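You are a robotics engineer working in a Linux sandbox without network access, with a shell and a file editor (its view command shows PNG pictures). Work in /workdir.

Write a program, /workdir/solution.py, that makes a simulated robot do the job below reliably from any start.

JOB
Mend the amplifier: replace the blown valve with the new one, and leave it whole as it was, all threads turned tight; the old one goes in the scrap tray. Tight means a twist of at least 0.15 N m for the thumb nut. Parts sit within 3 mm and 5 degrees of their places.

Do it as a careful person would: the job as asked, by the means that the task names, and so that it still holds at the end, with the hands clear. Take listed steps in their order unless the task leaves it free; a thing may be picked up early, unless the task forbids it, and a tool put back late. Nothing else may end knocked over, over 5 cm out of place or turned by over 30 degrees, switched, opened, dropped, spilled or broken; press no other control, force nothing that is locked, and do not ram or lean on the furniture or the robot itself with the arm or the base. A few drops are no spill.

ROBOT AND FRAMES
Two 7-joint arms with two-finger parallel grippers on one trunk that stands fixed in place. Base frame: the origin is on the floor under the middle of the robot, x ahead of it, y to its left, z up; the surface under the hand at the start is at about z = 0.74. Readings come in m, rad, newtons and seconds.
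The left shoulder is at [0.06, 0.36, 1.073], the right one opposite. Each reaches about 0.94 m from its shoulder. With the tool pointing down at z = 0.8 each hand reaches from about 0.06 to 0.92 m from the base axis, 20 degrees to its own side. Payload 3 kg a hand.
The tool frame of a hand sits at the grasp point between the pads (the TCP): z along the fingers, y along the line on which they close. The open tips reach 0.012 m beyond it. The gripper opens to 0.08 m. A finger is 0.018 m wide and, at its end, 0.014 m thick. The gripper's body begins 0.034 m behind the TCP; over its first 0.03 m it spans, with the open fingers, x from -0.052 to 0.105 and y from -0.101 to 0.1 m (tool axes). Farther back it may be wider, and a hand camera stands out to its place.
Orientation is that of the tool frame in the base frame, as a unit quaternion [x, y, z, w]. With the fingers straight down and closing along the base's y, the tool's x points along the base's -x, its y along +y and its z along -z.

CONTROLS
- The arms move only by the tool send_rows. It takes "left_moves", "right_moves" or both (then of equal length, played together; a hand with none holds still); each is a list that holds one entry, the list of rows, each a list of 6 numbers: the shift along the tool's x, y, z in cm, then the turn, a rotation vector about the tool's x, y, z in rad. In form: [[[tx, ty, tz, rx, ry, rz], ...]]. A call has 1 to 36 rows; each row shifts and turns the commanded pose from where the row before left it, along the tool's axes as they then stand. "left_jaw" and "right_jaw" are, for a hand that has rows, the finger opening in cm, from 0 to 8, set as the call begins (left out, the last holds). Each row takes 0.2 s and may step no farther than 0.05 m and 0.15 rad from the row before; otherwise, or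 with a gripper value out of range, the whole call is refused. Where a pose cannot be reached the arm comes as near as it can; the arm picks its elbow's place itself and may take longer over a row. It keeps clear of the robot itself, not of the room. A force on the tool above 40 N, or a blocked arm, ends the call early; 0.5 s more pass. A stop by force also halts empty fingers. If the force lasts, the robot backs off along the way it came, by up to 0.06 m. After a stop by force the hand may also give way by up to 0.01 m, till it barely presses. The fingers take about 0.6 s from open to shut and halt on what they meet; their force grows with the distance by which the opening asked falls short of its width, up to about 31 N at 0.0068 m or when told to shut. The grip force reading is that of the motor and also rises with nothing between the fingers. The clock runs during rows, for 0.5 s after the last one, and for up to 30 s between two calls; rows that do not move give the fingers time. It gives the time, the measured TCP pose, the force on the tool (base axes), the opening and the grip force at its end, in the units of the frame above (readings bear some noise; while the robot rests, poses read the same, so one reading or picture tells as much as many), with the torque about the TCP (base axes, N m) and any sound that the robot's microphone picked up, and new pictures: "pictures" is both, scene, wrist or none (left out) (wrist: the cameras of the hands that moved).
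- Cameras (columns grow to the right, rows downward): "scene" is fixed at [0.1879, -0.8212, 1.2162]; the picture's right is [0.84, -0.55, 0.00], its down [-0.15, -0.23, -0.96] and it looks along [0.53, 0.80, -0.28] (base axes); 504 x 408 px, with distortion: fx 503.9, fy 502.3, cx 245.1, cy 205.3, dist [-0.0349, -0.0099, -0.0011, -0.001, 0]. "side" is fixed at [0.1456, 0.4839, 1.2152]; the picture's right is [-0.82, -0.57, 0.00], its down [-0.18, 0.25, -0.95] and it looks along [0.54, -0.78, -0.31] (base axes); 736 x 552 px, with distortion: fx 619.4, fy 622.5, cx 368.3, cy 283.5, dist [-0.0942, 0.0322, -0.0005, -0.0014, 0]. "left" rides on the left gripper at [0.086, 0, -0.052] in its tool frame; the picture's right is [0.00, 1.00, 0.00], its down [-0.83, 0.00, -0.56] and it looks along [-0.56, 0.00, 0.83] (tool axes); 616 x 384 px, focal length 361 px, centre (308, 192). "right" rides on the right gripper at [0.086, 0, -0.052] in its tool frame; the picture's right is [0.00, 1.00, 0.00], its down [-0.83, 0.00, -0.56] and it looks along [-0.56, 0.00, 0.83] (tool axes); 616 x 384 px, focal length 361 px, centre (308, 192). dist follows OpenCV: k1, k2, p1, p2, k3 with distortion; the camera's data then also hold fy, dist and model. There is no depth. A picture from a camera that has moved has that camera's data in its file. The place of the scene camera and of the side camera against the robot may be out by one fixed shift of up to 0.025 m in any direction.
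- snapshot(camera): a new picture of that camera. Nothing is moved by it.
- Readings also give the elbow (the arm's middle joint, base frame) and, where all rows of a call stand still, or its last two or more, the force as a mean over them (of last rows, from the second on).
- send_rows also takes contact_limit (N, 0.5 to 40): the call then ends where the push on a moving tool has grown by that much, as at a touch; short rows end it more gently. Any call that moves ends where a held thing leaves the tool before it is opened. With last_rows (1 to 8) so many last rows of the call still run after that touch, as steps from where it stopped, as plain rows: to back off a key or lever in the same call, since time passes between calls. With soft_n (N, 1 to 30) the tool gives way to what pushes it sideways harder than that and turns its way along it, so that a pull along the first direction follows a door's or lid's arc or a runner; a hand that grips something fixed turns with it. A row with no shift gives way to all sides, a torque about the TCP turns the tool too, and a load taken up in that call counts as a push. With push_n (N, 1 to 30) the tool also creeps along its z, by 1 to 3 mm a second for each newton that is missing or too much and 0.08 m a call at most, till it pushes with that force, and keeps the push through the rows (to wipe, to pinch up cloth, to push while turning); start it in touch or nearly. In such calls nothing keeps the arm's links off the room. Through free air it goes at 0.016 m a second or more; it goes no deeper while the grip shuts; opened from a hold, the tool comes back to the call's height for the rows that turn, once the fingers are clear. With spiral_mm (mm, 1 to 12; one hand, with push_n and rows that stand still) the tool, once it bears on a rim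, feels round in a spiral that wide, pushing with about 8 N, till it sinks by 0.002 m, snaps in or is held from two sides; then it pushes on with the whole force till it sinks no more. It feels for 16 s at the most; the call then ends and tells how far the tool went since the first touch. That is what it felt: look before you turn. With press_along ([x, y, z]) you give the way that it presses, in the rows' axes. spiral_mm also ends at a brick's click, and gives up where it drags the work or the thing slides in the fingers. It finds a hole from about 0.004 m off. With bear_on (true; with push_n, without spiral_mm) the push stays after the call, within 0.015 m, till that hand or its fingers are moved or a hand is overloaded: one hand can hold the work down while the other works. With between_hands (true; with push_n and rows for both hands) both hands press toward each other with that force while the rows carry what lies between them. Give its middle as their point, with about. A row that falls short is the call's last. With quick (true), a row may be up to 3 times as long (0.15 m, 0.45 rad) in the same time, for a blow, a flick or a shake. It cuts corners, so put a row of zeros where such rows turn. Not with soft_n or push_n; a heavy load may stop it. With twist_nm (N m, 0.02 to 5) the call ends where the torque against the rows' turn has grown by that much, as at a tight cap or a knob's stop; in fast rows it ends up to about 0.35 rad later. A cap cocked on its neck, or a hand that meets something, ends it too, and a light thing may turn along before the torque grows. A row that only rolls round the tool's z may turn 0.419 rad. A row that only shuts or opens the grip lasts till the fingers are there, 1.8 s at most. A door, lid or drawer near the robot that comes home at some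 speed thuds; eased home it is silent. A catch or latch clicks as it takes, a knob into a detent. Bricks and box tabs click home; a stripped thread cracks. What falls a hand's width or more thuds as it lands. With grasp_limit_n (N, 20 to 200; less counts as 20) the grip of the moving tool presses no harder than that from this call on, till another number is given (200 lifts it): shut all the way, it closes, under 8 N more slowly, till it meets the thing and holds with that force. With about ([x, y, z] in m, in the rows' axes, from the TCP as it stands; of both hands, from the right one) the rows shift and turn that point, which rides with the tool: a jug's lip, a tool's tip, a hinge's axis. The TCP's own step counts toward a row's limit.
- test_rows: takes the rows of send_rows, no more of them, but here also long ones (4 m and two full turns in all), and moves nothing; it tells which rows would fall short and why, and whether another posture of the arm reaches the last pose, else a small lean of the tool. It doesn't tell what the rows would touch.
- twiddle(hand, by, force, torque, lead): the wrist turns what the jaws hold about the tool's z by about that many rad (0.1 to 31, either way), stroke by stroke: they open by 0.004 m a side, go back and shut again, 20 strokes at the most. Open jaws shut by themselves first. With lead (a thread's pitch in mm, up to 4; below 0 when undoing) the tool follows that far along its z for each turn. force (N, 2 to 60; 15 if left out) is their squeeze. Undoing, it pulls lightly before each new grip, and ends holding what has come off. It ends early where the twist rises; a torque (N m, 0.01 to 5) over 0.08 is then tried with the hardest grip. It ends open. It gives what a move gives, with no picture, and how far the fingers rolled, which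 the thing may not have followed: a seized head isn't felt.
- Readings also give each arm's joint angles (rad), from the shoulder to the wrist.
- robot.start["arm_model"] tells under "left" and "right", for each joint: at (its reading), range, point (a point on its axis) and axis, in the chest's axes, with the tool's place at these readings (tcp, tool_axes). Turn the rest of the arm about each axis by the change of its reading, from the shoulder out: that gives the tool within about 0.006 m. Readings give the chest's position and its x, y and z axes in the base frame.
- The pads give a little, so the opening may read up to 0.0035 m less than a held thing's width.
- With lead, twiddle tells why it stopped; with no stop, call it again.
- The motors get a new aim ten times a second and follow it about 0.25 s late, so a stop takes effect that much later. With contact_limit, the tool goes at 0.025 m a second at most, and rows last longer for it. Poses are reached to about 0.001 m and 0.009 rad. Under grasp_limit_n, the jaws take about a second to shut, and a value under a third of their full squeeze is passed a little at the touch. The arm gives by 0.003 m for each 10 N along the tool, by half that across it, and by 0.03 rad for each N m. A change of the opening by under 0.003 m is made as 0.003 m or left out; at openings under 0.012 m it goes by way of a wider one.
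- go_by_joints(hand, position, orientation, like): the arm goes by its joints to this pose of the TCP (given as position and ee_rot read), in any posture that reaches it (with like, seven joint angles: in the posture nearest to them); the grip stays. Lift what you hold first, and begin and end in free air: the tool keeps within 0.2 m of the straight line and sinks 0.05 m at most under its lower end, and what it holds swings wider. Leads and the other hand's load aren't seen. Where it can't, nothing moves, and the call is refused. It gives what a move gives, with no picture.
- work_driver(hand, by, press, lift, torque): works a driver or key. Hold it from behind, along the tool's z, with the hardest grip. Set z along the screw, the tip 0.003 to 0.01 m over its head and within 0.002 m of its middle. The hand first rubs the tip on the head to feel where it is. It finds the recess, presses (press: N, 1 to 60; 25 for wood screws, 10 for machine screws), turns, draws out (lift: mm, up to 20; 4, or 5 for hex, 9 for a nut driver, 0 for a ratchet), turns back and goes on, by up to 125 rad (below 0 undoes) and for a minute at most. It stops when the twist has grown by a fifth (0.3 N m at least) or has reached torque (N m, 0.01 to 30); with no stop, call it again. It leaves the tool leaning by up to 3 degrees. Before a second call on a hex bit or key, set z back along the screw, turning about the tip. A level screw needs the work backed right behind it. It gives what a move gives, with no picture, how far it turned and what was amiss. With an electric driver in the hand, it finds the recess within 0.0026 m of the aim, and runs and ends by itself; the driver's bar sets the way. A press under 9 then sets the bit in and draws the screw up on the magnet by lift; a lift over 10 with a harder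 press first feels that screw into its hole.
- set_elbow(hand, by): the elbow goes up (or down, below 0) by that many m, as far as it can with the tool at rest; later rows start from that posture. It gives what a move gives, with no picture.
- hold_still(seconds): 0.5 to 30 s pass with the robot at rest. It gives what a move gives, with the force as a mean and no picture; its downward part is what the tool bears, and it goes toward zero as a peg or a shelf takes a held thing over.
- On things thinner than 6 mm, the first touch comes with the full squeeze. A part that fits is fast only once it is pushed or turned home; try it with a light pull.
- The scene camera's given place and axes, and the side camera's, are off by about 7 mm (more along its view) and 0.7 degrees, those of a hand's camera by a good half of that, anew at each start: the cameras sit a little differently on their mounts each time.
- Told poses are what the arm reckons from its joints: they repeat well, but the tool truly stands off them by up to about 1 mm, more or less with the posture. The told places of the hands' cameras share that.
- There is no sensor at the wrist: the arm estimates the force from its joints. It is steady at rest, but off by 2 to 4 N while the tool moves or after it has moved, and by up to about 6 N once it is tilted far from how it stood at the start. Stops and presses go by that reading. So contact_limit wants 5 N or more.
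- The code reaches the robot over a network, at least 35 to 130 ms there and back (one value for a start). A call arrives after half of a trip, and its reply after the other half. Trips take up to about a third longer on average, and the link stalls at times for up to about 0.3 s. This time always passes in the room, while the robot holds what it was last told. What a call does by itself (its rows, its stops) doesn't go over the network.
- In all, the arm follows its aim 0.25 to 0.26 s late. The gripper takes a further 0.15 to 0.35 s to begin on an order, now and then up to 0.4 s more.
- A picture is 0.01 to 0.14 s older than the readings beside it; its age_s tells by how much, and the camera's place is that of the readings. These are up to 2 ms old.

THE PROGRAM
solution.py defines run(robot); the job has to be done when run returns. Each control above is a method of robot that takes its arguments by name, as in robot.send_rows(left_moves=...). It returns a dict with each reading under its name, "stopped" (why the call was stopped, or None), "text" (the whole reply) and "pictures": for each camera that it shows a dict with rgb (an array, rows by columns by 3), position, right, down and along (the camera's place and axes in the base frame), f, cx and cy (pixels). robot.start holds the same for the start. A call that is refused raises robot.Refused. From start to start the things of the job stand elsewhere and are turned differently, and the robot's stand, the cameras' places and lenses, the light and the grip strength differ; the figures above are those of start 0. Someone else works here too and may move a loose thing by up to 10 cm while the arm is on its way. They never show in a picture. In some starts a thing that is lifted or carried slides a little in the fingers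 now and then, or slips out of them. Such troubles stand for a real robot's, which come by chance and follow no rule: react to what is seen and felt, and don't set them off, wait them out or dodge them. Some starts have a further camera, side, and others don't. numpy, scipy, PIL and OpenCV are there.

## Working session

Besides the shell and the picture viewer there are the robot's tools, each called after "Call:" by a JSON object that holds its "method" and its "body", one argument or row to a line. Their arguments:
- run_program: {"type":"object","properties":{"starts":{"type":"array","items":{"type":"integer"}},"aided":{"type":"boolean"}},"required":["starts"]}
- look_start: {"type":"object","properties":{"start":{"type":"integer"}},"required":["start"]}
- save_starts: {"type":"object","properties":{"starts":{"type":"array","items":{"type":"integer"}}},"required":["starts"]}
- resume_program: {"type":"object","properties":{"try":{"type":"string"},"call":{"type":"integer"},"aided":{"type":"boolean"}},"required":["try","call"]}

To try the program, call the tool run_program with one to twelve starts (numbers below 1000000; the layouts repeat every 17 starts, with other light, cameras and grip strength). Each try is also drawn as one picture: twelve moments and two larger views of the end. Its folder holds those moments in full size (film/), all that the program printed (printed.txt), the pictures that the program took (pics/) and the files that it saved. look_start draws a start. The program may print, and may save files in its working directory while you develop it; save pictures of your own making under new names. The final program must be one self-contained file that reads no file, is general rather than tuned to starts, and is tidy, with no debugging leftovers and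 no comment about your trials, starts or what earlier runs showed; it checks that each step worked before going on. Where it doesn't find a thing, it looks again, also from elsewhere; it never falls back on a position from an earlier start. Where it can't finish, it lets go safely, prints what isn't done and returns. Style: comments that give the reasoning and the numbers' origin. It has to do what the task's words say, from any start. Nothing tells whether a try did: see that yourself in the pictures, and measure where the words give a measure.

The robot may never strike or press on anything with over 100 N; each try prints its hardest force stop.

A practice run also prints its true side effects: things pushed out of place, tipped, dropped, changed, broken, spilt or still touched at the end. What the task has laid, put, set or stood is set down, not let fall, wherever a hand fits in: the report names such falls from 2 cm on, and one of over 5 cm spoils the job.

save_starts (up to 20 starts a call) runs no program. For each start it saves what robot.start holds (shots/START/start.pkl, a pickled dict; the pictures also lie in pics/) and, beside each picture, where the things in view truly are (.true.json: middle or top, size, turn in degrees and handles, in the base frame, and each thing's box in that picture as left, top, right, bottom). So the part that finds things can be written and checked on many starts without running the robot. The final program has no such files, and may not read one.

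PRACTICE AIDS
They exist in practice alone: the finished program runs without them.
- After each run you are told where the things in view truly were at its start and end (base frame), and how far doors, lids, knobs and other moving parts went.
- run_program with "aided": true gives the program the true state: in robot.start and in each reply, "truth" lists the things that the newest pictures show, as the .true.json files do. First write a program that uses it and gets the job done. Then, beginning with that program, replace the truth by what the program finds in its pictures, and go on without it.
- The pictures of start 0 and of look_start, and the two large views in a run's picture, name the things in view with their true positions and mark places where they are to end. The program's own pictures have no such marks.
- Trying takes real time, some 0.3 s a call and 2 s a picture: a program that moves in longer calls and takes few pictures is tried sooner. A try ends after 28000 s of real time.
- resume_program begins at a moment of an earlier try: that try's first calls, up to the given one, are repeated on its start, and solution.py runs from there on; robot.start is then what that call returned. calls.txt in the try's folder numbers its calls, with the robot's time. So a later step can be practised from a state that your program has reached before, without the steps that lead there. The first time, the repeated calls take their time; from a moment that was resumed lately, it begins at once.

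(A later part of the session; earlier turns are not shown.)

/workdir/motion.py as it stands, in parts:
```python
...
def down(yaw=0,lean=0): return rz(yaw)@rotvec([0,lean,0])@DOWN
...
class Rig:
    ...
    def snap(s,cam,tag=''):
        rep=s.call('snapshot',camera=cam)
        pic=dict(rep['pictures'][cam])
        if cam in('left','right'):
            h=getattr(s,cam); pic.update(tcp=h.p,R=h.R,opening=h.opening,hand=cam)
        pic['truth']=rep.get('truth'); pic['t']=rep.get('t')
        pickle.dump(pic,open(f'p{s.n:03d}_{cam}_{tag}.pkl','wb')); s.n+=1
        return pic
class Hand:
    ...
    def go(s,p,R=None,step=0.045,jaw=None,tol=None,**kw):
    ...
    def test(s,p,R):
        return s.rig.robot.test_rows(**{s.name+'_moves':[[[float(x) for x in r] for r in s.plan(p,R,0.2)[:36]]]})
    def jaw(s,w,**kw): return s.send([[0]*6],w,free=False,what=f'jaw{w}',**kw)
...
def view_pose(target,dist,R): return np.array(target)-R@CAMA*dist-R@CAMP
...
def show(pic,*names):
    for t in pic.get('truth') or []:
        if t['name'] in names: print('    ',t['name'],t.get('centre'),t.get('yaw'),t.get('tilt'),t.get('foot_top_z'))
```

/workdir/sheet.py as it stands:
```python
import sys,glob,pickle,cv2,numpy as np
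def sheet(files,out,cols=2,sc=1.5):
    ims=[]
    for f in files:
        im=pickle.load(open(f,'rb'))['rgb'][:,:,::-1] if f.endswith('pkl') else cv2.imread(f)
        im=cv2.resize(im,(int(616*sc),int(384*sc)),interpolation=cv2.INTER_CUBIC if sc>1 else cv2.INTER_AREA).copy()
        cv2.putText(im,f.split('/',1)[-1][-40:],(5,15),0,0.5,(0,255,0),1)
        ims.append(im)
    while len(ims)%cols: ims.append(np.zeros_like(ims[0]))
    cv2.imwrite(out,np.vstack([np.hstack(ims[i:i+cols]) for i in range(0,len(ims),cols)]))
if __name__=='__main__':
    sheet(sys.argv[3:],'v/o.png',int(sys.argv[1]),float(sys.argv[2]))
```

```bash
cd /workdir; cat solution.py; cat runs/012_start1/printed.txt | head -80; ls runs/012_start1 runs/012_start1/pics
```

```text
import sys,os
sys.path.insert(0,'/workdir')
from motion import *
def run(robot):
    g=Rig(robot); L,Rr=g.left,g.right
    order=(L,Rr) if L.p[1]<0.2 else (Rr,L)
    for h in order: h.go([0.5,0.22*h.sign,1.17],down())
    pics=[g.snap(h.name,'survey') for h in order]
    for h in order: h.go([0.36,0.3*h.sign,1.15],down())
    pics+=[g.snap(h.name,'survey2') for h in order]
    c=np.array([t for p in pics for t in truth(p,'valve cage')][0]['centre']); c[2]=0.92
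    h,o=(L,Rr) if c[1]>-0.05 else (Rr,L)
    o.go([0.3,0.5*o.sign,1.15],down())
    rep=h.test([0.9,-0.5*h.sign,0.9],down()); print({k:v for k,v in rep.items()})
    rep=h.test([0.5,0,0.9],down()); print({k:v for k,v in rep.items()})
    for yaw,d in ((0,0.24),(1.2,0.26),(-1.2,0.26),(0,0.17)):
        h.go(view_pose(c+[0,0,0.0],d,down(yaw)),down(yaw)); g.snap(h.name,'cal')
    sp=[t for p in pics for t in truth(p,'valve') if t['centre'][2]<0.8][0]
    s=np.array(sp['centre'])
    h.go([s[0]+0.03,s[1],1.0],down()); p=g.snap(h.name,'spare'); show(p,'valve','scrap tray','valve holder')
    h.go([s[0]-0.03,s[1],0.92],down()); p=g.snap(h.name,'spare'); show(p,'valve','scrap tray','valve holder')
    sp=[t for t in truth(p,'valve') if t['centre'][2]<0.8]
    if not sp: return
    s=np.array(sp[0]['centre']); s[2]=0.823
    Y=np.pi/2*(-h.sign)
    h.go(s+[0,0,0.17],down(0)); h.go(s+[0,0,0.17],down(Y),jaw=0.05)
    h.go(s+[0,0,0.06],down(Y),contact_limit=None) if 0 else h.go(s+[0,0,0.06],down(Y))
    p=g.snap(h.name,'spare'); show(p,'valve','scrap tray','valve holder')
    sp=[t for t in truth(p,'valve') if t['centre'][2]<0.8]
    if not sp or np.linalg.norm(np.array(sp[0]['centre'][:2])-s[:2])>0.003: print('MOVED'); return
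    rep=h.go(s,down(Y),step=0.01,contact_limit=8)
    if rep['stopped']: return
    h.jaw(0); p=g.snap(h.name,'held')
    def rel(tag):
        p=g.snap(h.name,tag)
        for t in truth(p,'valve')+truth(p,'valve holder'):
            if np.linalg.norm(np.array(t['centre'][:2])-c[:2])>0.05 or t['centre'][2]>0.85: print('   REL',t['name'],t['centre'],np.round(h.R.T@(t['centre']-h.p),4),t['yaw'],t['tilt'])
    rel('held')
    for q,st in ((s+[0,0,0.02],0.005),(s+[0,0,0.21],0.04),([c[0],c[1],1.04],0.04),(s+[0,0,0.21],0.04),(s+[0,0,0.03],0.04)):
        rep=h.go(q,down(Y),step=st); rel('carry')
        if rep['stopped']:
            g.call('hold_still',seconds=1); rel('lost'); g.snap('scene','lost'); return
    h.go(s,down(Y),step=0.004,contact_limit=8); h.jaw(0.05); h.go(s+[0,0,0.08]); rel('back')
t=1.9 right go[0.5, -0.22, 1.17] p=[0.5003, -0.2201, 1.1693] yaw=-0.000 q7=0.272 F=[1.2, -0.7, -1.7] T=[0.09, 0.0, 0.01] o=0.0799 g=0.2 
t=3.8 left go[0.5, 0.22, 1.17] p=[0.5001, 0.2202, 1.1703] yaw=-0.002 q7=0.264 F=[0.3, -0.6, 0.2] T=[0.12, 0.05, 0.07] o=0.0799 g=0.1 
t=5.4 right go[0.36, -0.3, 1.15] p=[0.3604, -0.3007, 1.1506] yaw=-0.000 q7=0.162 F=[1.4, -0.5, -1.1] T=[0.15, 0.21, 0.09] o=0.0799 g=0.1 
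t=7.5 left go[0.36, 0.3, 1.15] p=[0.3595, 0.2994, 1.15] yaw=-0.002 q7=0.15 F=[-0.2, -0.6, 0.4] T=[0.1, -0.17, -0.01] o=0.0799 g=0.1 
t=9.3 right go[0.3, -0.5, 1.15] p=[0.2998, -0.4993, 1.1508] yaw=0.002 q7=-0.23 F=[1.3, -1.1, -1.4] T=[0.18, 0.24, -0.02] o=0.0799 g=0.0 
{'stopped': None, 'text': 'left hand would fall short: row 3, 4, 5 (row 3: the arm is stretched; short by 0.035 m and 0.0 rad; no clear posture reaches the last pose from here)', 'left hand would fall short': 'row 3, 4, 5 (row 3: the arm is stretched; short by 0.035 m and 0.0 rad; no clear posture reaches the last pose from here)', 'truth': [{'name': 'valve retainer', 'centre': [0.656, 0.005, 0.884], 'size': [0.132, 0.034, 0.008], 'yaw': -90.0, 'tilt': 0, 'foot_top_z': [0.88, 0.888]}, {'name': 'valve cage', 'centre': [0.656, 0.005, 0.864], 'size': [0.236, 0.066, 0.149], 'yaw': -90.0, 'tilt': 0, 'foot_top_z': [0.79, 0.939]}, {'name': 'valve', 'centre': [0.656, 0.05, 0.837], 'size': [0.032, 0.032, 0.092], 'yaw': -90.0, 'tilt': 0, 'foot_top_z': [0.791, 0.884]}, {'name': 'valve', 'centre': [0.544, -0.095, 0.794], 'size': [0.032, 0.032, 0.092], 'yaw': -90.0, 'tilt': 0, 'foot_top_z': [0.748, 0.84]}, {'name': 'thumb nut', 'centre': [0.656, 0.005, 0.895], 'size': [0.025, 0.025, 0.014], 'yaw': -90.0, 'tilt': 0, 'foot_top_z': [0.888, 0.902]}, {'name': 'thumb nut', 'centre': [0.656, 0.106, 0.922], 'size': [0.025, 0.025, 0.014], 'yaw': -90.0, 'tilt': 0, 'foot_top_z': [0.915, 0.929]}, {'name': 'thumb nut', 'centre': [0.656, -0.096, 0.922], 'size': [0.025, 0.025, 0.014], 'yaw': -90.0, 'tilt': 0, 'foot_top_z': [0.915, 0.929]}, {'name': 'blown valve', 'centre': [0.656, -0.04, 0.837], 'size': [0.032, 0.032, 0.092], 'yaw': -90.0, 'tilt': 0, 'foot_top_z': [0.791, 0.884]}, {'name': 'scrap', 'top': [0.511, 0.093, 0.744], 'size':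 [0.104, 0.124], 'yaw': -105.0}, {'name': 'diffuser block', 'centre': [0.465, -0.51, 0.757], 'size': [0.038, 0.038, 0.034], 'yaw': -85.0, 'tilt': 0, 'foot_top_z': [0.74, 0.774]}, {'name': 'diffuser block', 'centre': [0.465, -0.36, 0.757], 'size': [0.038, 0.038, 0.034], 'yaw': -84.0, 'tilt': 0, 'foot_top_z': [0.74, 0.774]}, {'name': 'diffuser block', 'centre': [0.538, -0.51, 0.769], 'size': [0.038, 0.038, 0.058], 'yaw': -94.0, 'tilt': 0, 'foot_top_z': [0.74, 0.798]}], 'pictures': {}}
{'stopped': None, 'text': 'every row is in reach', 'every row is in reach': '', 'truth': [{'name': 'valve retainer', 'centre': [0.656, 0.005, 0.884], 'size': [0.132, 0.034, 0.008], 'yaw': -90.0, 'tilt': 0, 'foot_top_z': [0.88, 0.888]}, {'name': 'valve cage', 'centre': [0.656, 0.005, 0.864], 'size': [0.236, 0.066, 0.149], 'yaw': -90.0, 'tilt': 0, 'foot_top_z': [0.79, 0.939]}, {'name': 'valve', 'centre': [0.656, 0.05, 0.837], 'size': [0.032, 0.032, 0.092], 'yaw': -90.0, 'tilt': 0, 'foot_top_z': [0.791, 0.884]}, {'name': 'valve', 'centre': [0.544, -0.095, 0.794], 'size': [0.032, 0.032, 0.092], 'yaw': -90.0, 'tilt': 0, 'foot_top_z': [0.748, 0.84]}, {'name': 'thumb nut', 'centre': [0.656, 0.005, 0.895], 'size': [0.025, 0.025, 0.014], 'yaw': -90.0, 'tilt': 0, 'foot_top_z': [0.888, 0.902]}, {'name': 'thumb nut', 'centre': [0.656, 0.106, 0.922], 'size': [0.025, 0.025, 0.014], 'yaw': -90.0, 'tilt': 0, 'foot_top_z': [0.915, 0.929]}, {'name': 'thumb nut', 'centre': [0.656, -0.096, 0.922], 'size': [0.025, 0.025, 0.014], 'yaw': -90.0, 'tilt': 0, 'foot_top_z': [0.915, 0.929]}, {'name': 'blown valve', 'centre': [0.656, -0.04, 0.837], 'size': [0.032, 0.032, 0.092], 'yaw': -90.0, 'tilt': 0, 'foot_top_z': [0.791, 0.884]}, {'name': 'scrap', 'top': [0.511, 0.093, 0.744], 'size': [0.104, 0.124], 'yaw': -105.0}, {'name':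 'diffuser block', 'centre': [0.465, -0.51, 0.757], 'size': [0.038, 0.038, 0.034], 'yaw': -85.0, 'tilt': 0, 'foot_top_z': [0.74, 0.774]}, {'name': 'diffuser block', 'centre': [0.465, -0.36, 0.757], 'size': [0.038, 0.038, 0.034], 'yaw': -84.0, 'tilt': 0, 'foot_top_z': [0.74, 0.774]}, {'name': 'diffuser block', 'centre': [0.538, -0.51, 0.769], 'size': [0.038, 0.038, 0.058], 'yaw': -94.0, 'tilt': 0, 'foot_top_z': [0.74, 0.798]}], 'pictures': {}}
t=11.7 left go[0.6069, 0.005, 1.0664] p=[0.6071, 0.0054, 1.0663] yaw=-0.002 q7=0.651 F=[0.1, 0.1, 0.9] T=[-0.07, 0.04, -0.07] o=0.0799 g=0.1 
t=13.3 left go[0.6341, -0.0512, 1.0829] p=[0.6343, -0.0502, 1.0828] yaw=1.208 q7=1.881 F=[0.0, -0.3, 1.0] T=[-0.05, 0.11, -0.03] o=0.0799 g=0.0 
t=15.6 left go[0.6341, 0.0612, 1.0829] p=[0.6345, 0.061, 1.0834] yaw=-1.205 q7=-0.618 F=[0.9, -0.5, 0.9] T=[0.1, 0.06, 0.04] o=0.0799 g=0.1 
t=17.3 left go[0.6463, 0.005, 1.0085] p=[0.6468, 0.0053, 1.0078] yaw=0.004 q7=0.667 F=[0.4, 0.0, 1.5] T=[0.07, 0.0, -0.05] o=0.0799 g=0.1 
t=18.5 left go[0.574, -0.095, 1.0] p=[0.5745, -0.0942, 0.9996] yaw=0.004 q7=0.86 F=[0.1, 0.8, 0.7] T=[-0.18, -0.06, 0.03] o=0.0799 g=0.1 
     valve [0.656, 0.05, 0.837] -90.0 0 [0.791, 0.884]
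     valve [0.544, -0.095, 0.794] -90.0 0 [0.748, 0.84]
     valve holder [0.544, -0.095, 0.751] -90.0 0 [0.74, 0.762]
     scrap tray [0.511, 0.093, 0.757] -105.0 0 [0.74, 0.775]
t=19.7 left go[0.514, -0.095, 0.92] p=[0.5137, -0.0948, 0.9203] yaw=0.002 q7=0.948 F=[-0.1, -0.1, 1.4] T=[-0.18, 0.03, -0.03] o=0.0799 g=0.0 
     valve [0.656, 0.05, 0.837] -90.0 0 [0.791, 0.884]
     valve [0.544, -0.095, 0.794] -90.0 0 [0.748, 0.84]
     valve holder [0.544, -0.095, 0.751] -90.0 0 [0.74, 0.762]
     scrap tray [0.511, 0.093, 0.757] -105.0 0 [0.74, 0.775]
t=20.7 left go[0.544, -0.095, 0.993] p=[0.5447, -0.0953, 0.9923] yaw=0.002 q7=0.883 F=[-0.3, -0.4, -0.1] T=[0.01, -0.06, 0.02] o=0.0799 g=0.1 
t=22.2 left go[0.544, -0.095, 0.993] p=[0.544, -0.0954, 0.9927] yaw=-1.578 q7=-0.595 F=[-0.3, -0.6, 1.3] T=[-0.05, -0.12, 0.0] o=0.05 g=0.1 
t=23.4 left go[0.544, -0.095, 0.883] p=[0.5435, -0.0962, 0.8831] yaw=-1.571 q7=-0.522 F=[-0.4, -0.1, 0.8] T=[-0.02, 0.01, -0.11] o=0.05 g=0.0 
     valve [0.656, 0.05, 0.837] -90.0 0 [0.791, 0.884]
     valve [0.544, -0.095, 0.794] -90.0 0 [0.748, 0.84]
     valve holder [0.544, -0.095, 0.751] -90.0 0 [0.74, 0.762]
     scrap tray [0.511, 0.093, 0.757] -105.0 0 [0.74, 0.775]
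t=24.6 left go[0.544, -0.095, 0.823] p=[0.5439, -0.0957, 0.8793] yaw=-1.569 q7=-0.513 F=[-1.2, 2.8, 2.8] T=[-0.07, -0.24, 0.13] o=0.05 g=0.0 stopped in row 2 (left hand): the force on the tool changed by as much as was asked; the commanded pose now lies on the row's line, as far along as the tool got
runs/012_start1:
calls.txt
film
film.png
p000_right_survey.pkl
p001_left_survey.pkl
p002_right_survey2.pkl
p003_left_survey2.pkl
p004_left_cal.pkl
p005_left_cal.pkl
p006_left_cal.pkl
p007_left_cal.pkl
p008_left_spare.pkl
p009_left_spare.pkl
p010_left_spare.pkl
pics
printed.txt
solution.py

runs/012_start1/pics:
000_left.json
000_left.png
000_right.json
000_right.png
000_scene.json
000_scene.png
000_side.json
000_side.png
003_right.json
003_right.png
004_left.json
004_left.png
008_right.json
008_right.png
009_left.json
009_left.png
015_left.json
015_left.png
017_left.json
017_left.png
019_left.json
019_left.png
022_left.json
022_left.png
024_left.json
024_left.png
026_left.json
026_left.png
031_left.json
031_left.png
```

```bash
cd /workdir; python3 sheet.py 2 1.3 runs/012_start2/p00[0-7]*.pkl; ls runs/005_start0 runs/007_start0
```

```text
runs/005_start0:
calls.txt
film
film.png
p000_right_held.pkl
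p001_right_put.pkl
p002_right_nonuts.pkl
p003_right_nonuts.pkl
p004_right_handle.pkl
p005_right_handle.pkl
p006_right_lift.pkl
p007_right_cageput.pkl
p008_right_open.pkl
p009_right_open.pkl
pics
printed.txt
solution.py

runs/007_start0:
calls.txt
film
film.png
p000_right_nonut.pkl
p001_right_ret.pkl
p002_right_ret.pkl
p003_right_retlift.pkl
p004_right_retput.pkl
p005_right_noret.pkl
p006_right_valve.pkl
p007_right_valve.pkl
p008_right_pull.pkl
pics
printed.txt
solution.py
```

View /workdir/v/o.png

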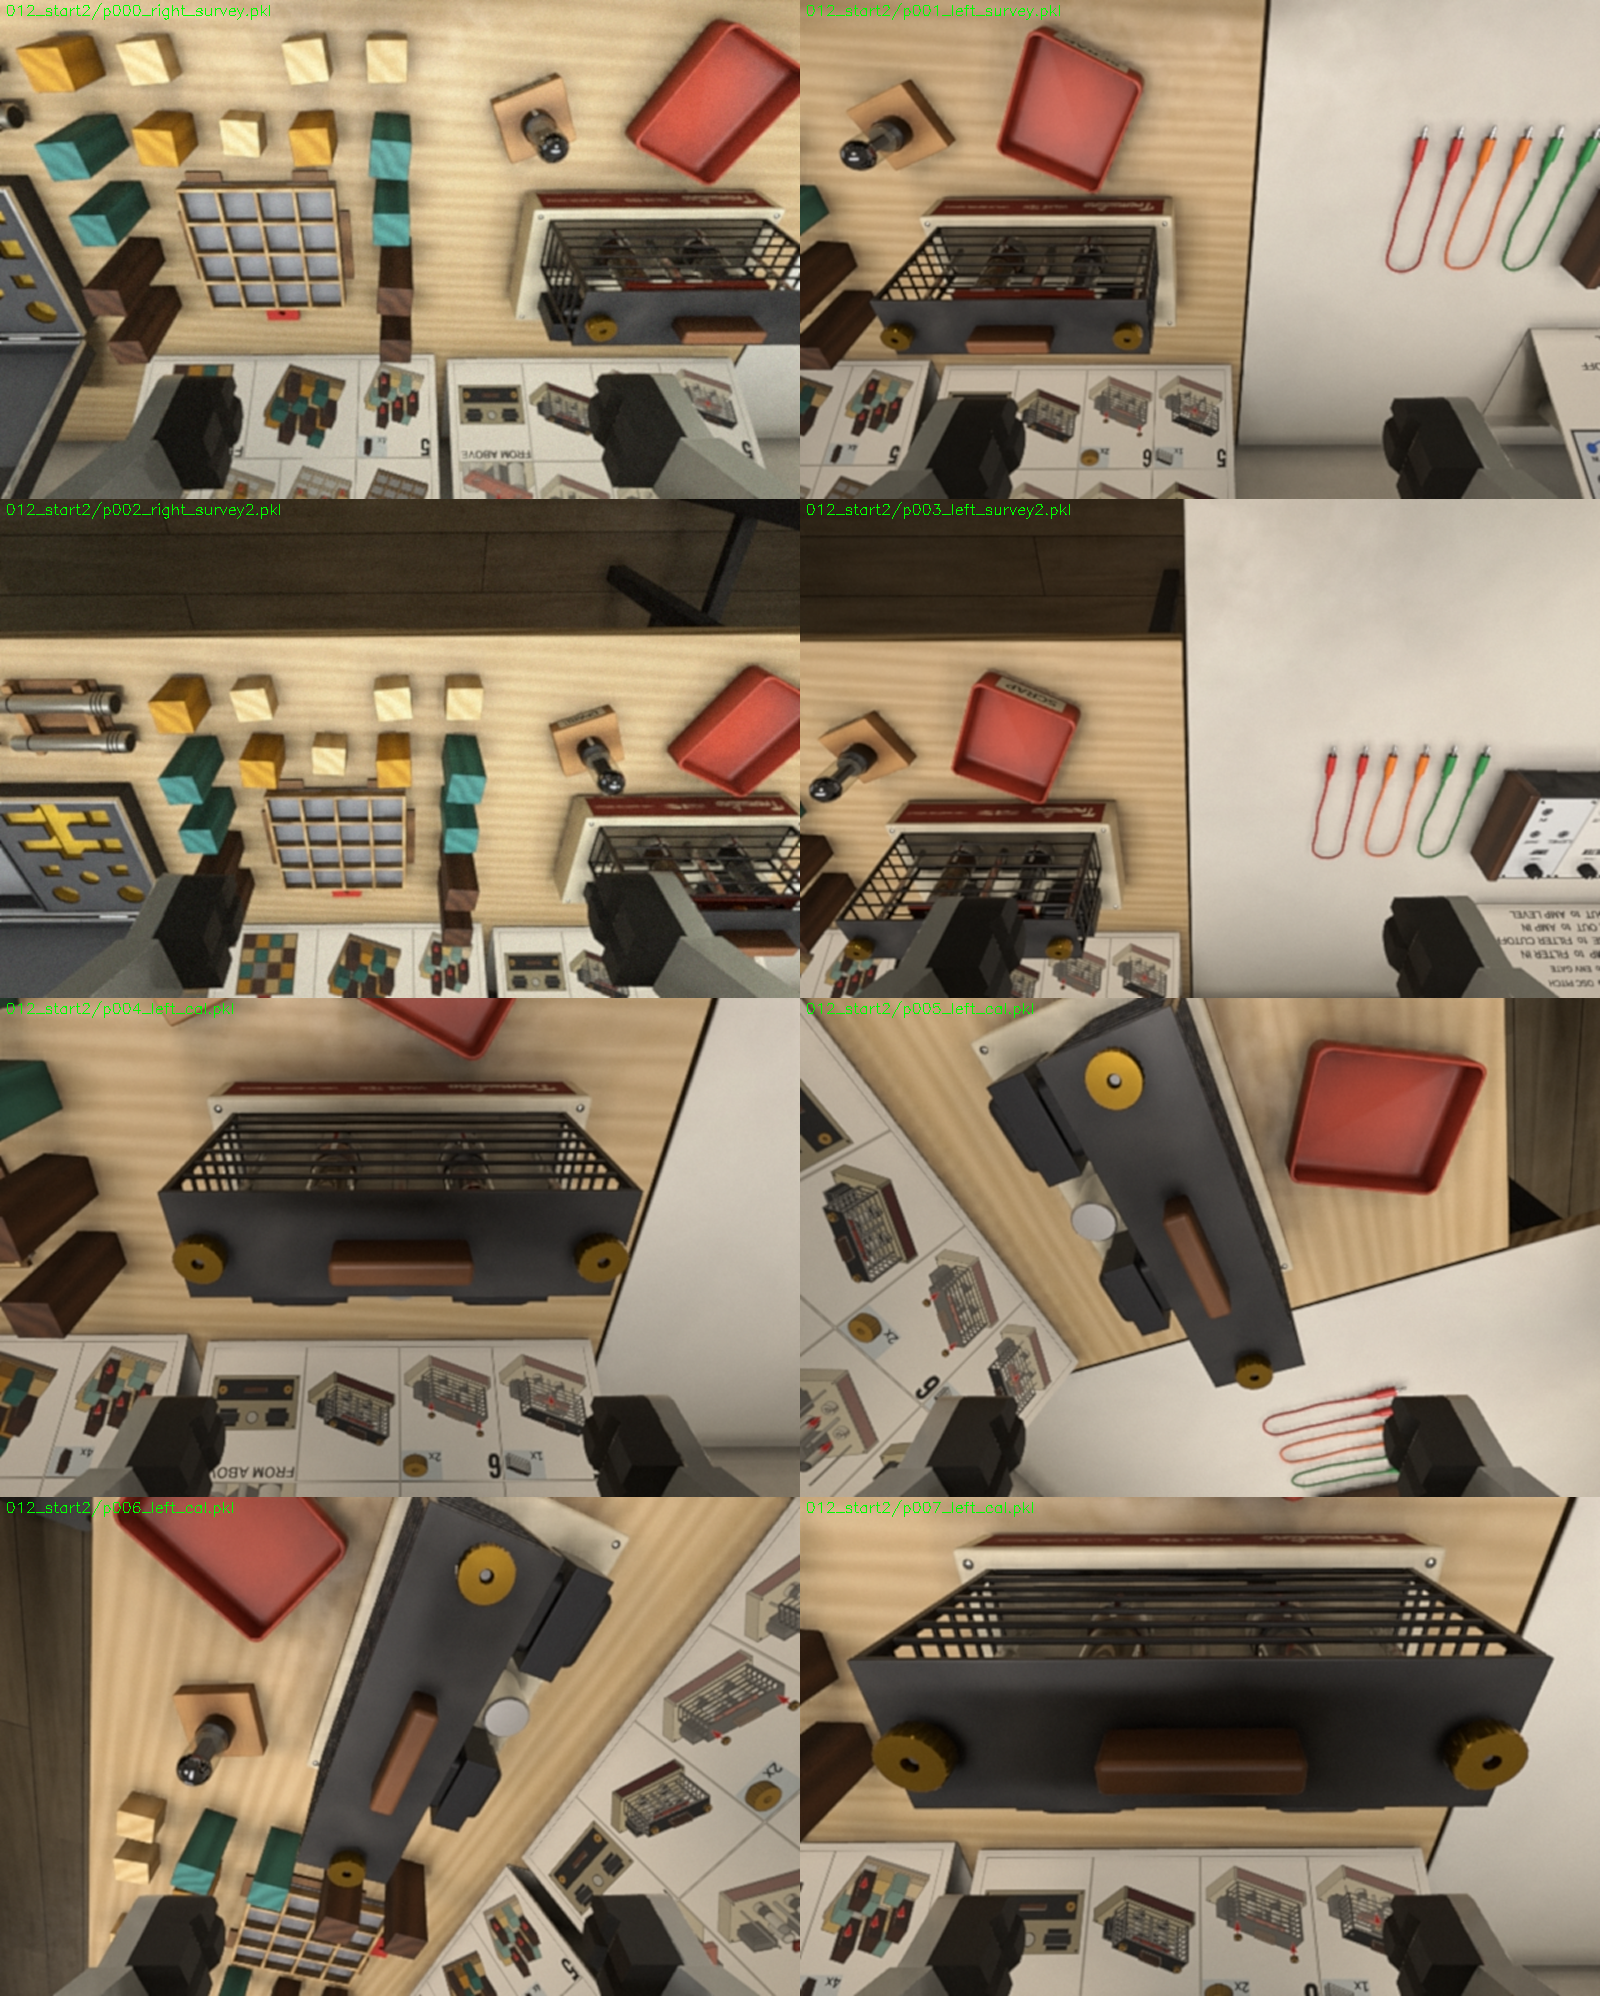

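```bash
cd /workdir; python3 sheet.py 2 1.3 runs/005_start0/p00[0689]*.pkl runs/007_start0/p00[3578]*.pkl
```

```text
(no output)
```

View /workdir/v/o.png

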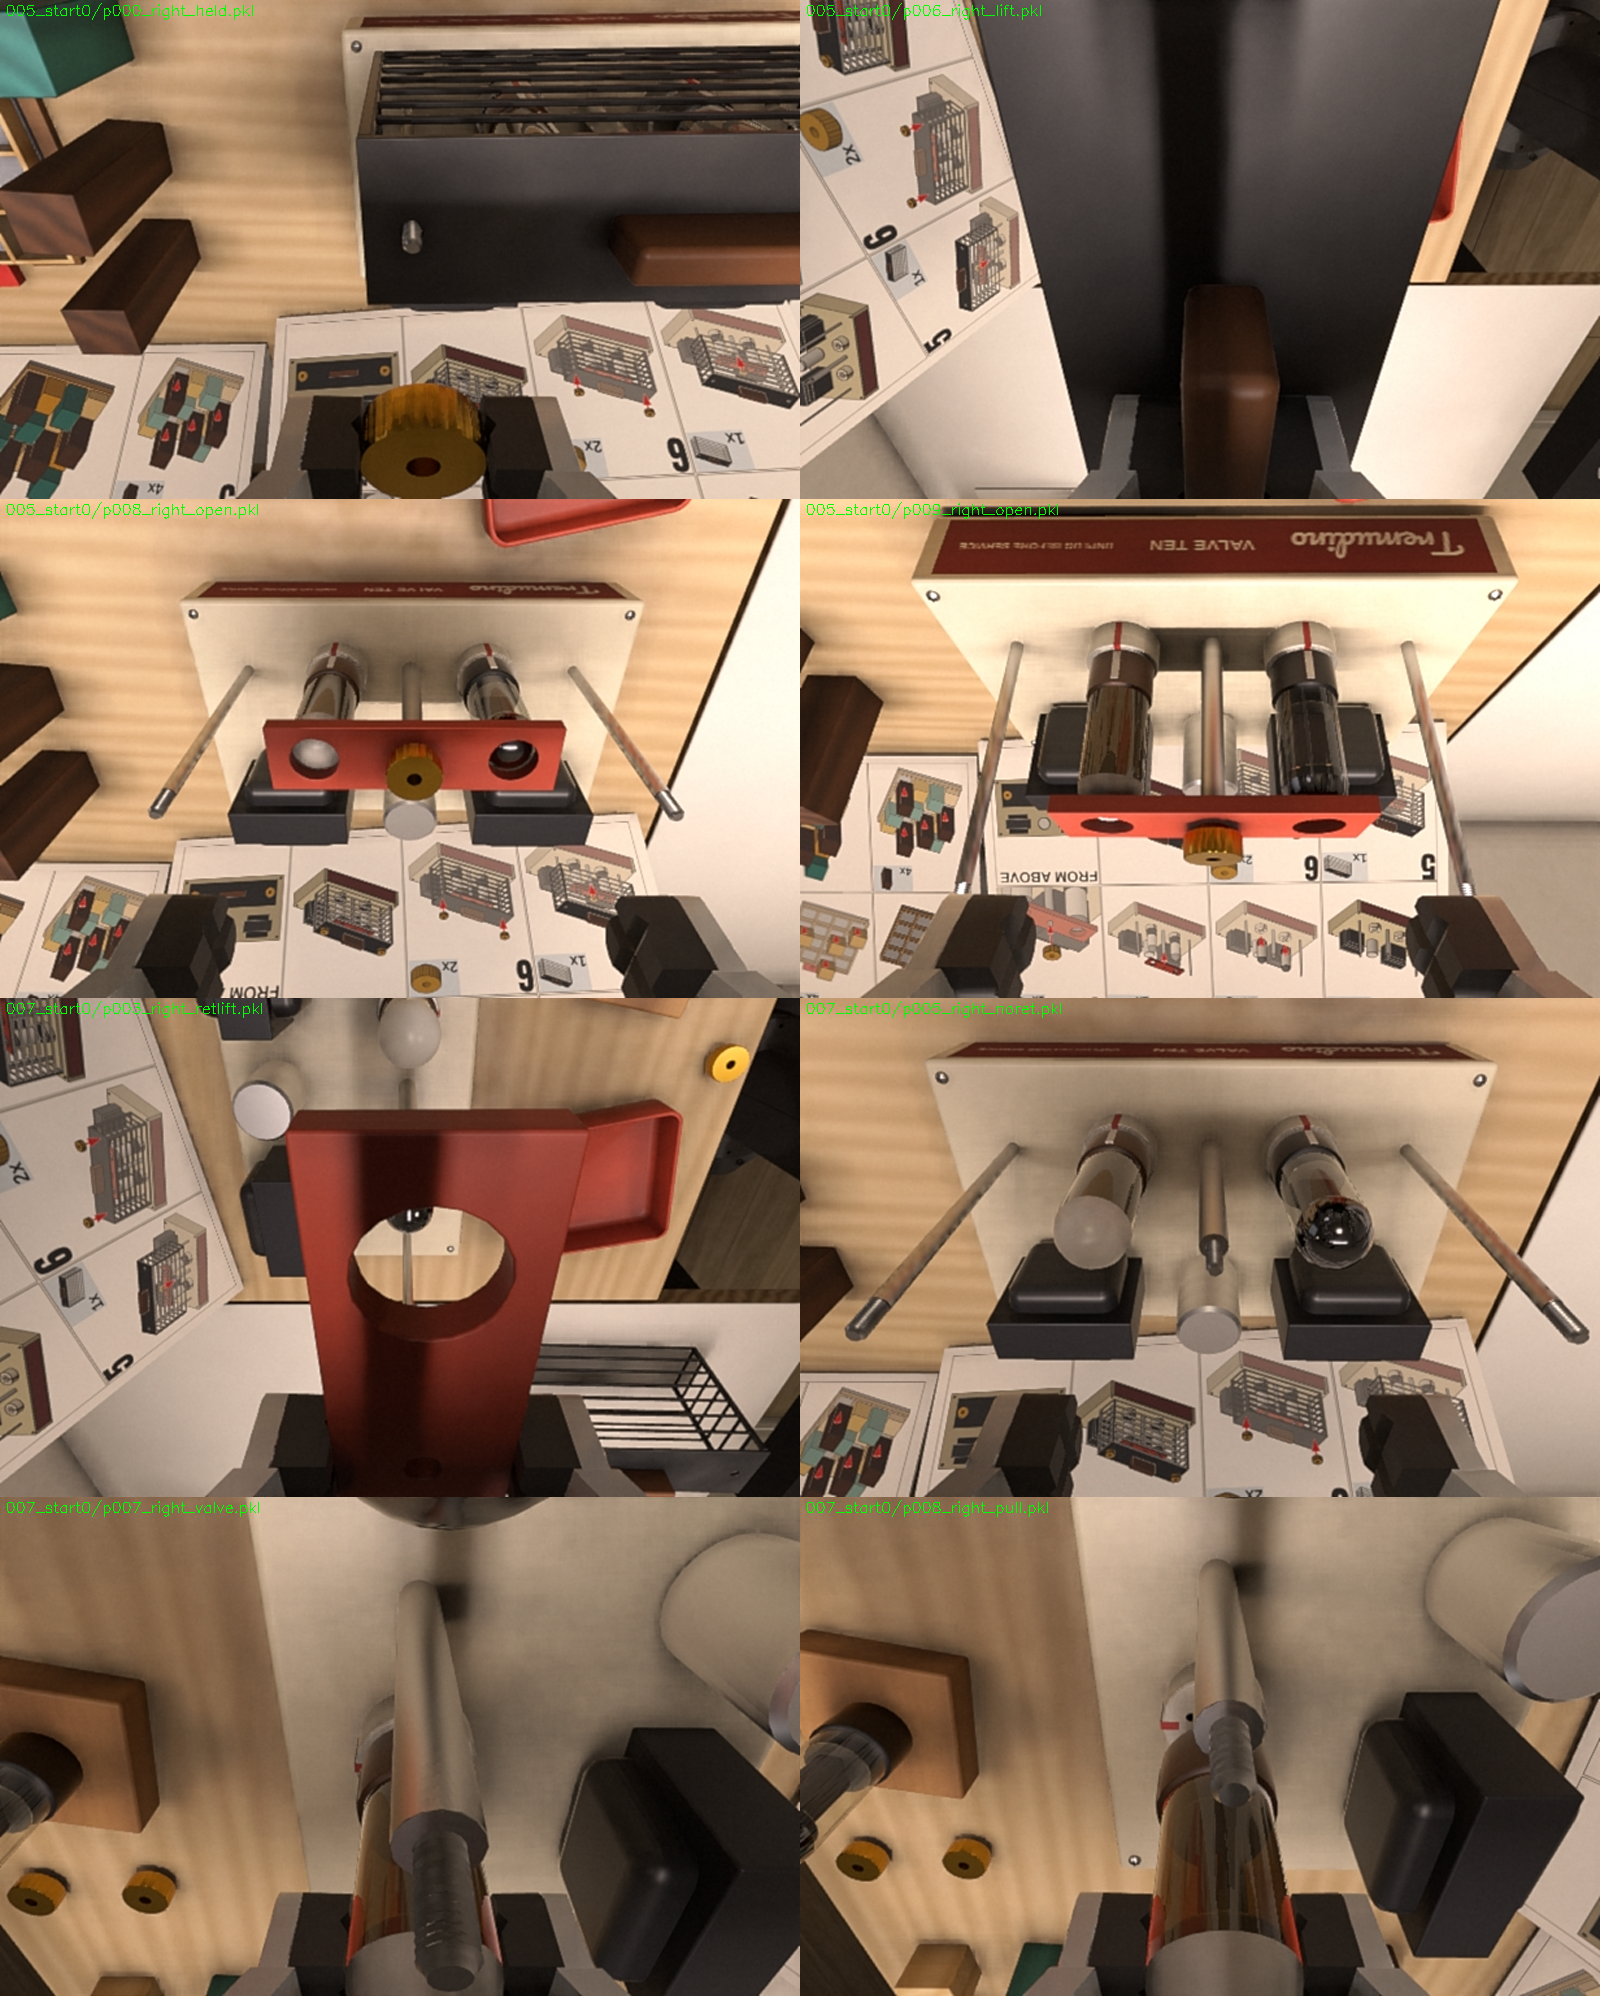

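```bash
cd /workdir; cat > reach.py <<'E'
import json,glob,numpy as np
for s in range(17):
    T={}
    for f in glob.glob(f'shots/{s}/**/*.true.json',recursive=True):
        j=json.load(open(f)); j=j if isinstance(j,list) else j.get('things',j)
        for t in j: T.setdefault(t['name'],t)
    c=np.array(T['valve cage']['centre'][:2]); h=np.array(T['valve holder']['centre'][:2]); tr=np.array(T['scrap tray']['centre'][:2])
    d=lambda p,sg:np.hypot(p[0]-0.06,p[1]-0.36*sg)
    out=f"{s:2d} c={c} hold={np.round(h-c,3)} y{T['valve holder']['yaw']:.0f} tray={np.round(tr-c,3)} y{T['scrap tray']['yaw']:.0f} "
    for sg in (1,-1):
        out+=' | '+' '.join(f'{d(p,sg):.2f}' for p in (c+[0,.101],c,c-[0,.045],c-[0,.101],h,tr))
    print(out)
print(sorted(T))
E
python3 reach.py; python3 - <<'E'
import pickle
s=pickle.load(open('/workdir/shots/0/start.pkl','rb'))
import pprint; pprint.pprint(s['arm_model'],width=200,compact=True)
E
```

```text
 0 c=[ 0.706 -0.195] hold=[-0.152 -0.076] y-101 tray=[-0.141  0.087] y-78  | 0.79 0.85 0.88 0.92 0.80 0.69 | 0.70 0.67 0.66 0.65 0.50 0.56
{'left': {'at': [0.68923, -0.43616, 0.1508, 2.26491, 0.06562, 1.30935, 0.80774],
          'axis': [[0.0, 0.0, -1.0], [0.6359, 0.7718, 0.0], [0.3261, -0.2687, -0.9064], [0.7338, 0.6764, 0.0635], [-0.6667, 0.699, 0.2587], [0.7236, 0.6902, 0.0002], [0.0, -0.0003, 1.0]],
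          'point': [[0.06, 0.36, 0.0], [0.06, 0.36, 0.0], [-0.043, 0.4449, 0.2864], [0.0061, 0.3883, 0.3209], [0.2729, 0.1008, 0.3011], [0.2729, 0.1008, 0.3011], [0.3337, 0.0371, 0.194]],
          'range': [[-2.86234, 2.86234], [-1.72788, 1.72788], [-2.86234, 2.86234], [0.10472, 3.03687], [-2.86234, 2.86234], [-0.57596, 3.12414], [-3.64774, 2.07694]],
          'slides': [False, False, False, False, False, False, False],
          'tcp': [0.3337, 0.0371, 0.094],
          'tool_axes': [[-1.0, 0.0013, 0.0], [0.0013, 1.0, 0.0003], [0.0, 0.0003, -1.0]]},
 'right': {'at': [0.03962, -0.52081, 0.0843, 2.47767, 0.04555, 1.18298, 0.09477],
           'axis': [[0.0, 0.0, 1.0], [-0.0396, 0.9992, 0.0], [-0.4972, -0.0197, 0.8674], [-0.1124, 0.9928, -0.0419], [0.9218, 0.0884, -0.3776], [-0.0954, 0.9954, 0.0002], [0.0006, 0.0003, -1.0]],
           'point': [[0.06, -0.36, 0.0], [0.06, -0.36, 0.0], [-0.0971, -0.3662, 0.2741], [-0.0261, -0.3565, 0.315], [0.3584, -0.3158, 0.2463], [0.3584, -0.3158, 0.2463], [0.4461, -0.3074, 0.1394]],
           'range': [[-2.86234, 2.86234], [-1.72788, 1.72788], [-2.86234, 2.86234], [0.10472, 3.03687], [-2.86234, 2.86234], [-0.57596, 3.12414], [-3.64774, 2.07694]],
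           'slides': [False, False, False, False, False, False, False],
           'tcp': [0.4461, -0.3074, 0.0394],
           'tool_axes': [[-1.0, -0.0007, -0.0006], [-0.0007, 1.0, 0.0003], [0.0006, 0.0003, -1.0]]}}Traceback (most recent call last):
  File "/workdir/reach.py", line 7, in <module>
    c=np.array(T['valve cage']['centre'][:2]); h=np.array(T['valve holder']['centre'][:2]); tr=np.array(T['scrap tray']['centre'][:2])
                                                          ~^^^^^^^^^^^^^^^^
KeyError: 'valve holder'
```

```bash
cd /workdir; cat > reach.py <<'E'
import json,glob,numpy as np
for s in range(17):
    T={}
    for f in glob.glob(f'shots/{s}/**/*.true.json',recursive=True)+glob.glob(f'shots/{s}/*.true.json'):
        j=json.load(open(f)); j=j if isinstance(j,list) else j.get('things',j)
        for t in j:
            n=t['name']
            if n=='valve' and t['centre'][2]<0.8: n='spare'
            T.setdefault(n,t)
    g=lambda *n:next((T[k] for k in n if k in T),{'centre':[np.nan]*3,'yaw':0})
    C,H,Tr=g('valve cage'),g('valve holder','spare'),g('scrap tray')
    c=np.array(C['centre'][:2]); h=np.array(H['centre'][:2]); tr=np.array(Tr['centre'][:2])
    d=lambda p,sg:np.hypot(p[0]-0.06,p[1]-0.36*sg)
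    out=f"{s:2d} c={c} hold={np.round(h-c,3)} y{H['yaw']:.0f} tray={np.round(tr-c,3)} y{Tr['yaw']:.0f} ".ljust(80)
    for sg in (1,-1):
        out+=' | '+' '.join(f'{d(p,sg):.2f}' for p in (c+[0,.101],c,c-[0,.045],c-[0,.101],h,tr))
    print(out)
print(sorted(T))
E
python3 reach.py
```

```text
 0 c=[ 0.706 -0.195] hold=[-0.152 -0.076] y-101 tray=[-0.141  0.087] y-78        | 0.79 0.85 0.88 0.92 0.80 0.69 | 0.70 0.67 0.66 0.65 0.50 0.56
 1 c=[0.656 0.005] hold=[-0.112 -0.1  ] y-90 tray=[nan nan] y0                   | 0.65 0.69 0.72 0.75 0.66 nan | 0.76 0.70 0.68 0.65 0.55 nan
 2 c=[0.706 0.055] hold=[-0.129 -0.14 ] y-67 tray=[nan nan] y0                   | 0.68 0.71 0.73 0.76 0.68 nan | 0.83 0.77 0.74 0.72 0.59 nan
 3 c=[ 0.756 -0.145] hold=[-0.145 -0.205] y-82 tray=[nan nan] y0                 | 0.80 0.86 0.89 0.92 0.90 nan | 0.76 0.73 0.72 0.71 0.55 nan
 4 c=[ 0.706 -0.195] hold=[-0.117 -0.077] y-118 tray=[nan nan] y0                | 0.79 0.85 0.88 0.92 0.82 nan | 0.70 0.67 0.66 0.65 0.54 nan
 5 c=[0.656 0.005] hold=[-0.025 -0.201] y-113 tray=[nan nan] y0                  | 0.65 0.69 0.72 0.75 0.80 nan | 0.76 0.70 0.68 0.65 0.59 nan
 6 c=[0.656 0.005] hold=[-0.142 -0.098] y-69 tray=[nan nan] y0                   | 0.65 0.69 0.72 0.75 0.64 nan | 0.76 0.70 0.68 0.65 0.53 nan
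 7 c=[ 0.656 -0.145] hold=[-0.145 -0.14 ] y-80 tray=[-0.14   0.153] y-97         | 0.72 0.78 0.81 0.85 0.79 0.58 | 0.67 0.63 0.62 0.61 0.46 0.59
 8 c=[ 0.706 -0.195] hold=[-0.185 -0.127] y-67 tray=[nan nan] y0                 | 0.79 0.85 0.88 0.92 0.82 nan | 0.70 0.67 0.66 0.65 0.46 nan
 9 c=[ 0.756 -0.195] hold=[-0.123 -0.202] y-98 tray=[nan nan] y0                 | 0.83 0.89 0.92 0.96 0.95 nan | 0.75 0.72 0.71 0.70 0.57 nan
10 c=[0.656 0.005] hold=[-0.122 -0.178] y-89 tray=[nan nan] y0                   | 0.65 0.69 0.72 0.75 0.71 nan | 0.76 0.70 0.68 0.65 0.51 nan
11 c=[ 0.656 -0.195] hold=[-0.162 -0.139] y-93 tray=[nan nan] y0                 | 0.75 0.81 0.85 0.89 0.82 nan | 0.65 0.62 0.61 0.60 0.43 nan
12 c=[0.656 0.005] hold=[-0.178 -0.143] y-81 tray=[nan nan] y0                   | 0.65 0.69 0.72 0.75 0.65 nan | 0.76 0.70 0.68 0.65 0.47 nan
13 c=[0.706 0.055] hold=[-0.047 -0.203] y-98 tray=[nan nan] y0                   | 0.68 0.71 0.73 0.76 0.79 nan | 0.83 0.77 0.74 0.72 0.64 nan
14 c=[ 0.656 -0.095] hold=[-0.005 -0.199] y-52 tray=[nan nan] y0                 | 0.69 0.75 0.78 0.82 0.88 nan | 0.70 0.65 0.64 0.62 0.59 nan
15 c=[0.706 0.055] hold=[-0.131 -0.109] y-87 tray=[-0.153  0.109] y-70           | 0.68 0.71 0.73 0.76 0.66 0.53 | 0.83 0.77 0.74 0.72 0.60 0.72
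16 c=[ 0.656 -0.245] hold=[-0.14  -0.193] y-63 tray=[-0.145  0.146] y-84         | 0.78 0.85 0.88 0.92 0.92 0.64 | 0.63 0.61 0.60 0.60 0.46 0.52
['blown valve', 'diffuser block', 'scrap', 'scrap tray', 'spare', 'thumb nut', 'valve', 'valve cage', 'valve holder', 'valve retainer']
```

```bash
cd /workdir; tail -12 runs/007_start0/printed.txt | cut -c1-330; tail -5 runs/007_start0/calls.txt | cut -c1-200
cat > solution.py <<'E'
import sys,os
sys.path.insert(0,'/workdir')
from motion import *
def run(robot):
    sys.stdout=open('log.txt','w',buffering=1)
    g=Rig(robot); h=g.right
    h.go([h.p[0],h.p[1],1.03],step=0.03)
    tr=np.array([0.565,-0.108,0.744]); a=np.radians(12); d=np.array([np.cos(a),np.sin(a),0])
    h.go([0.52,-0.12,1.03],down(a+np.pi))
    p=g.snap('right','tray'); show(p,'blown valve','scrap tray')
    lean=np.radians(60); R=down(a+np.pi,lean)
    foot=tr+d*0.042
    tcp=foot-R[:,2]*0.075; tcp[2]=0.744+0.061*np.cos(lean)+0.016*np.sin(lean)
    print(h.test(tcp+[0,0,0.12],R)['text'])
    h.go(tcp+[0,0,0.12],R)
    p=g.snap('right','tray'); show(p,'blown valve','scrap tray')
    h.go(tcp+[0,0,0.03],R,contact_limit=8,step=0.01)
    h.go(tcp+[0,0,-0.015],R,contact_limit=6,step=0.002)
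    p=g.snap('right','tray'); show(p,'blown valve','scrap tray'); g.snap('side','tray'); g.snap('scene','tray')
    h.go(h.p+[0,0,0.001],R)
    h.jaw(0.05)
    p=g.snap('right','tray'); show(p,'blown valve','scrap tray')
    h.go(h.p+[0,0,0.15],R)
    h.go([0.55,-0.11,1.0],down(a+np.pi))
    h.go([0.55,-0.11,1.0],down(0))
    p=g.snap('right','tray'); show(p,'blown valve','scrap tray')
    S=np.array([0.706,-0.24,0.8])
    for yaw,dd in ((0,0.22),(0.5,0.22)):
        h.go(view_pose(S,dd+0.02,down(yaw)),down(yaw)); g.snap('right','socket')
    s=np.array([0.554,-0.271,0.823]); m=np.radians(-101+90)
    for dd,l in ((0.22,0),(0.17,-0.4)):
        R=down(m,l); h.go(view_pose([s[0],s[1],0.785],dd,R)+[0,0,0.0],R); p=g.snap('right','spare'); show(p,'valve')
    Y=np.radians(-55)
    h.go(s+[0,0,0.08],down(Y+m),jaw=0.05)
    g.snap('right','spare')
    h.go(s,step=0.01,contact_limit=8); h.jaw(0)
    g.snap('right','held')
    h.go(s+[0,0,0.03],step=0.01); h.go(s+[0,0,0.21])
    p=g.snap('right','held'); show(p,'valve')
    h.go([S[0],S[1],1.03],down(Y))
    h.go([S[0],S[1],0.90],down(Y),contact_limit=8,step=0.02)
    h.go([S[0],S[1],0.90],down(Y),tol=0.0004)
    p=g.snap('right','held'); show(p,'valve'); g.snap('side','held'); g.snap('scene','held')
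E
```

```text
t=698.3 go right [ 0.706 -0.24   0.866] err mm [0.4 0.1 0.8] ang 0.0053 F [1.2, 0.1, 1.4] T [0.1, 0.04, 0.19] open 0.0497 0.1
t=700.1 jaw right 0 open 0.0282 31.3 F [0.3, -1.1, 0.5] T [0.3, -0.03, 0.14] pos [0.7061, -0.24, 0.8664]
[ 0.706  -0.24    0.8664] [1.2, -1.5, -8.2] 0.0282 right joints allow a turn about the tool's z of: [0.873, -5.934] | stops so far: 1, the hardest at 58 N
[ 0.7069 -0.2401  0.8718] [0.0, -1.7, -1.0] 0.0279 right joints allow a turn about the tool's z of: [0.873, -5.934] | heard: pop | stops so far: 1, the hardest at 58 N
[ 0.7064 -0.24    0.8749] [-0.8, -1.9, -2.4] 0.0279 right joints allow a turn about the tool's z of: [0.873, -5.934] | stops so far: 1, the hardest at 58 N
[ 0.7065 -0.2402  0.8779] [-1.2, -1.3, -2.1] 0.0279 right joints allow a turn about the tool's z of: [0.873, -5.934] | stops so far: 1, the hardest at 58 N
[ 0.7066 -0.2402  0.8805] [-1.0, -2.1, -3.2] 0.0279 right joints allow a turn about the tool's z of: [0.873, -5.934] | stops so far: 1, the hardest at 58 N
[ 0.7064 -0.2402  0.8841] [-1.0, -3.3, -3.5] 0.0279 right joints allow a turn about the tool's z of: [0.873, -5.934] | stops so far: 1, the hardest at 58 N
[ 0.7064 -0.2401  0.887 ] [1.1, -2.9, -2.5] 0.0279 right joints allow a turn about the tool's z of: [0.873, -5.934] | stops so far: 1, the hardest at 58 N
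[ 0.7061 -0.2401  0.8902] [0.5, -1.7, -2.1] 0.0279 right joints allow a turn about the tool's z of: [0.873, -5.934] | stops so far: 1, the hardest at 58 N
     blown valve [0.706, -0.24, 0.861] -90.0 0 [0.815, 0.908]
     valve amplifier [0.743, -0.195, 0.832] -90.0 0 [0.74, 0.925]
128 708.1 s send_rows
129 709.7 s send_rows
130 711.2 s send_rows
131 712.8 s send_rows
132 712.9 s snapshot
```

Call:
{"method": "resume_program", "body": {
  "try": "007_start0",
  "call": 131,
  "aided": true
}}

```text
start 0: the program ran to its end; ended at 775 s after 43 calls; force stops 0; side effects: wj valve right is still touched; picture: runs/013_start0/film.png
truly, at the start (base frame, m): valve retainer middle [0.706, -0.195, 0.884], turned -90.0 degrees; valve cage middle [0.706, -0.195, 0.864], turned -90.0 degrees; valve middle [0.706, -0.15, 0.837], turned -90.0 degrees; valve middle [0.554, -0.271, 0.794], turned -101.0 degrees; thumb nut middle [0.706, -0.195, 0.895], turned -90.0 degrees; thumb nut middle [0.706, -0.094, 0.922], turned -90.0 degrees; thumb nut middle [0.706, -0.296, 0.922], turned -90.0 degrees; blown valve middle [0.706, -0.24, 0.837], turned -90.0 degrees; scrap top [0.565, -0.108, 0.744], turned -78.0 degrees; valve holder middle [0.554, -0.271, 0.751], turned -101.0 degrees; diffuser block middle [0.591, -0.483, 0.781], turned -96.0 degrees; diffuser block middle [0.515, -0.485, 0.757], turned -90.0 degrees; scrap tray middle [0.565, -0.108, 0.757], turned -78.0 degrees; diffuser block middle [0.667, -0.483, 0.781], turned -91.0 degrees; diffuser block middle [0.515, -0.56, 0.757], turned -84.0 degrees; diffuser block middle [0.588, -0.56, 0.769], turned -87.0 degrees
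truly, at the end (base frame, m): valve retainer middle [0.474, 0.234, 0.744], turned -89.0 degrees; valve cage middle [0.511, 0.124, 0.814], turned 178.0 degrees; valve middle [0.706, -0.15, 0.837], turned -90.0 degrees; valve middle [0.705, -0.238, 0.851], turned -63.0 degrees; thumb nut middle [0.478, -0.2, 0.747], turned 89.0 degrees; thumb nut middle [0.563, -0.368, 0.747], turned 94.0 degrees; thumb nut middle [0.5, -0.37, 0.747], turned 87.0 degrees; blown valve middle [0.55, -0.116, 0.759], turned 92.0 degrees; scrap top [0.565, -0.108, 0.744], turned -78.0 degrees; valve amplifier middle [0.743, -0.195, 0.832], turned -90.0 degrees; valve holder middle [0.554, -0.271, 0.751], turned -101.0 degrees; scrap tray middle [0.565, -0.108, 0.757], turned -78.0 degrees; diffuser block middle [0.743, -0.48, 0.793], turned -95.0 degrees; diffuser block middle [0.667, -0.483, 0.781], turned -91.0 degrees; amplifier leaflet middle [0.977, -0.192, 0.873], turned -85.0 degrees; diffuser block middle [0.819, -0.48, 0.793], turned -92.0 degrees
```

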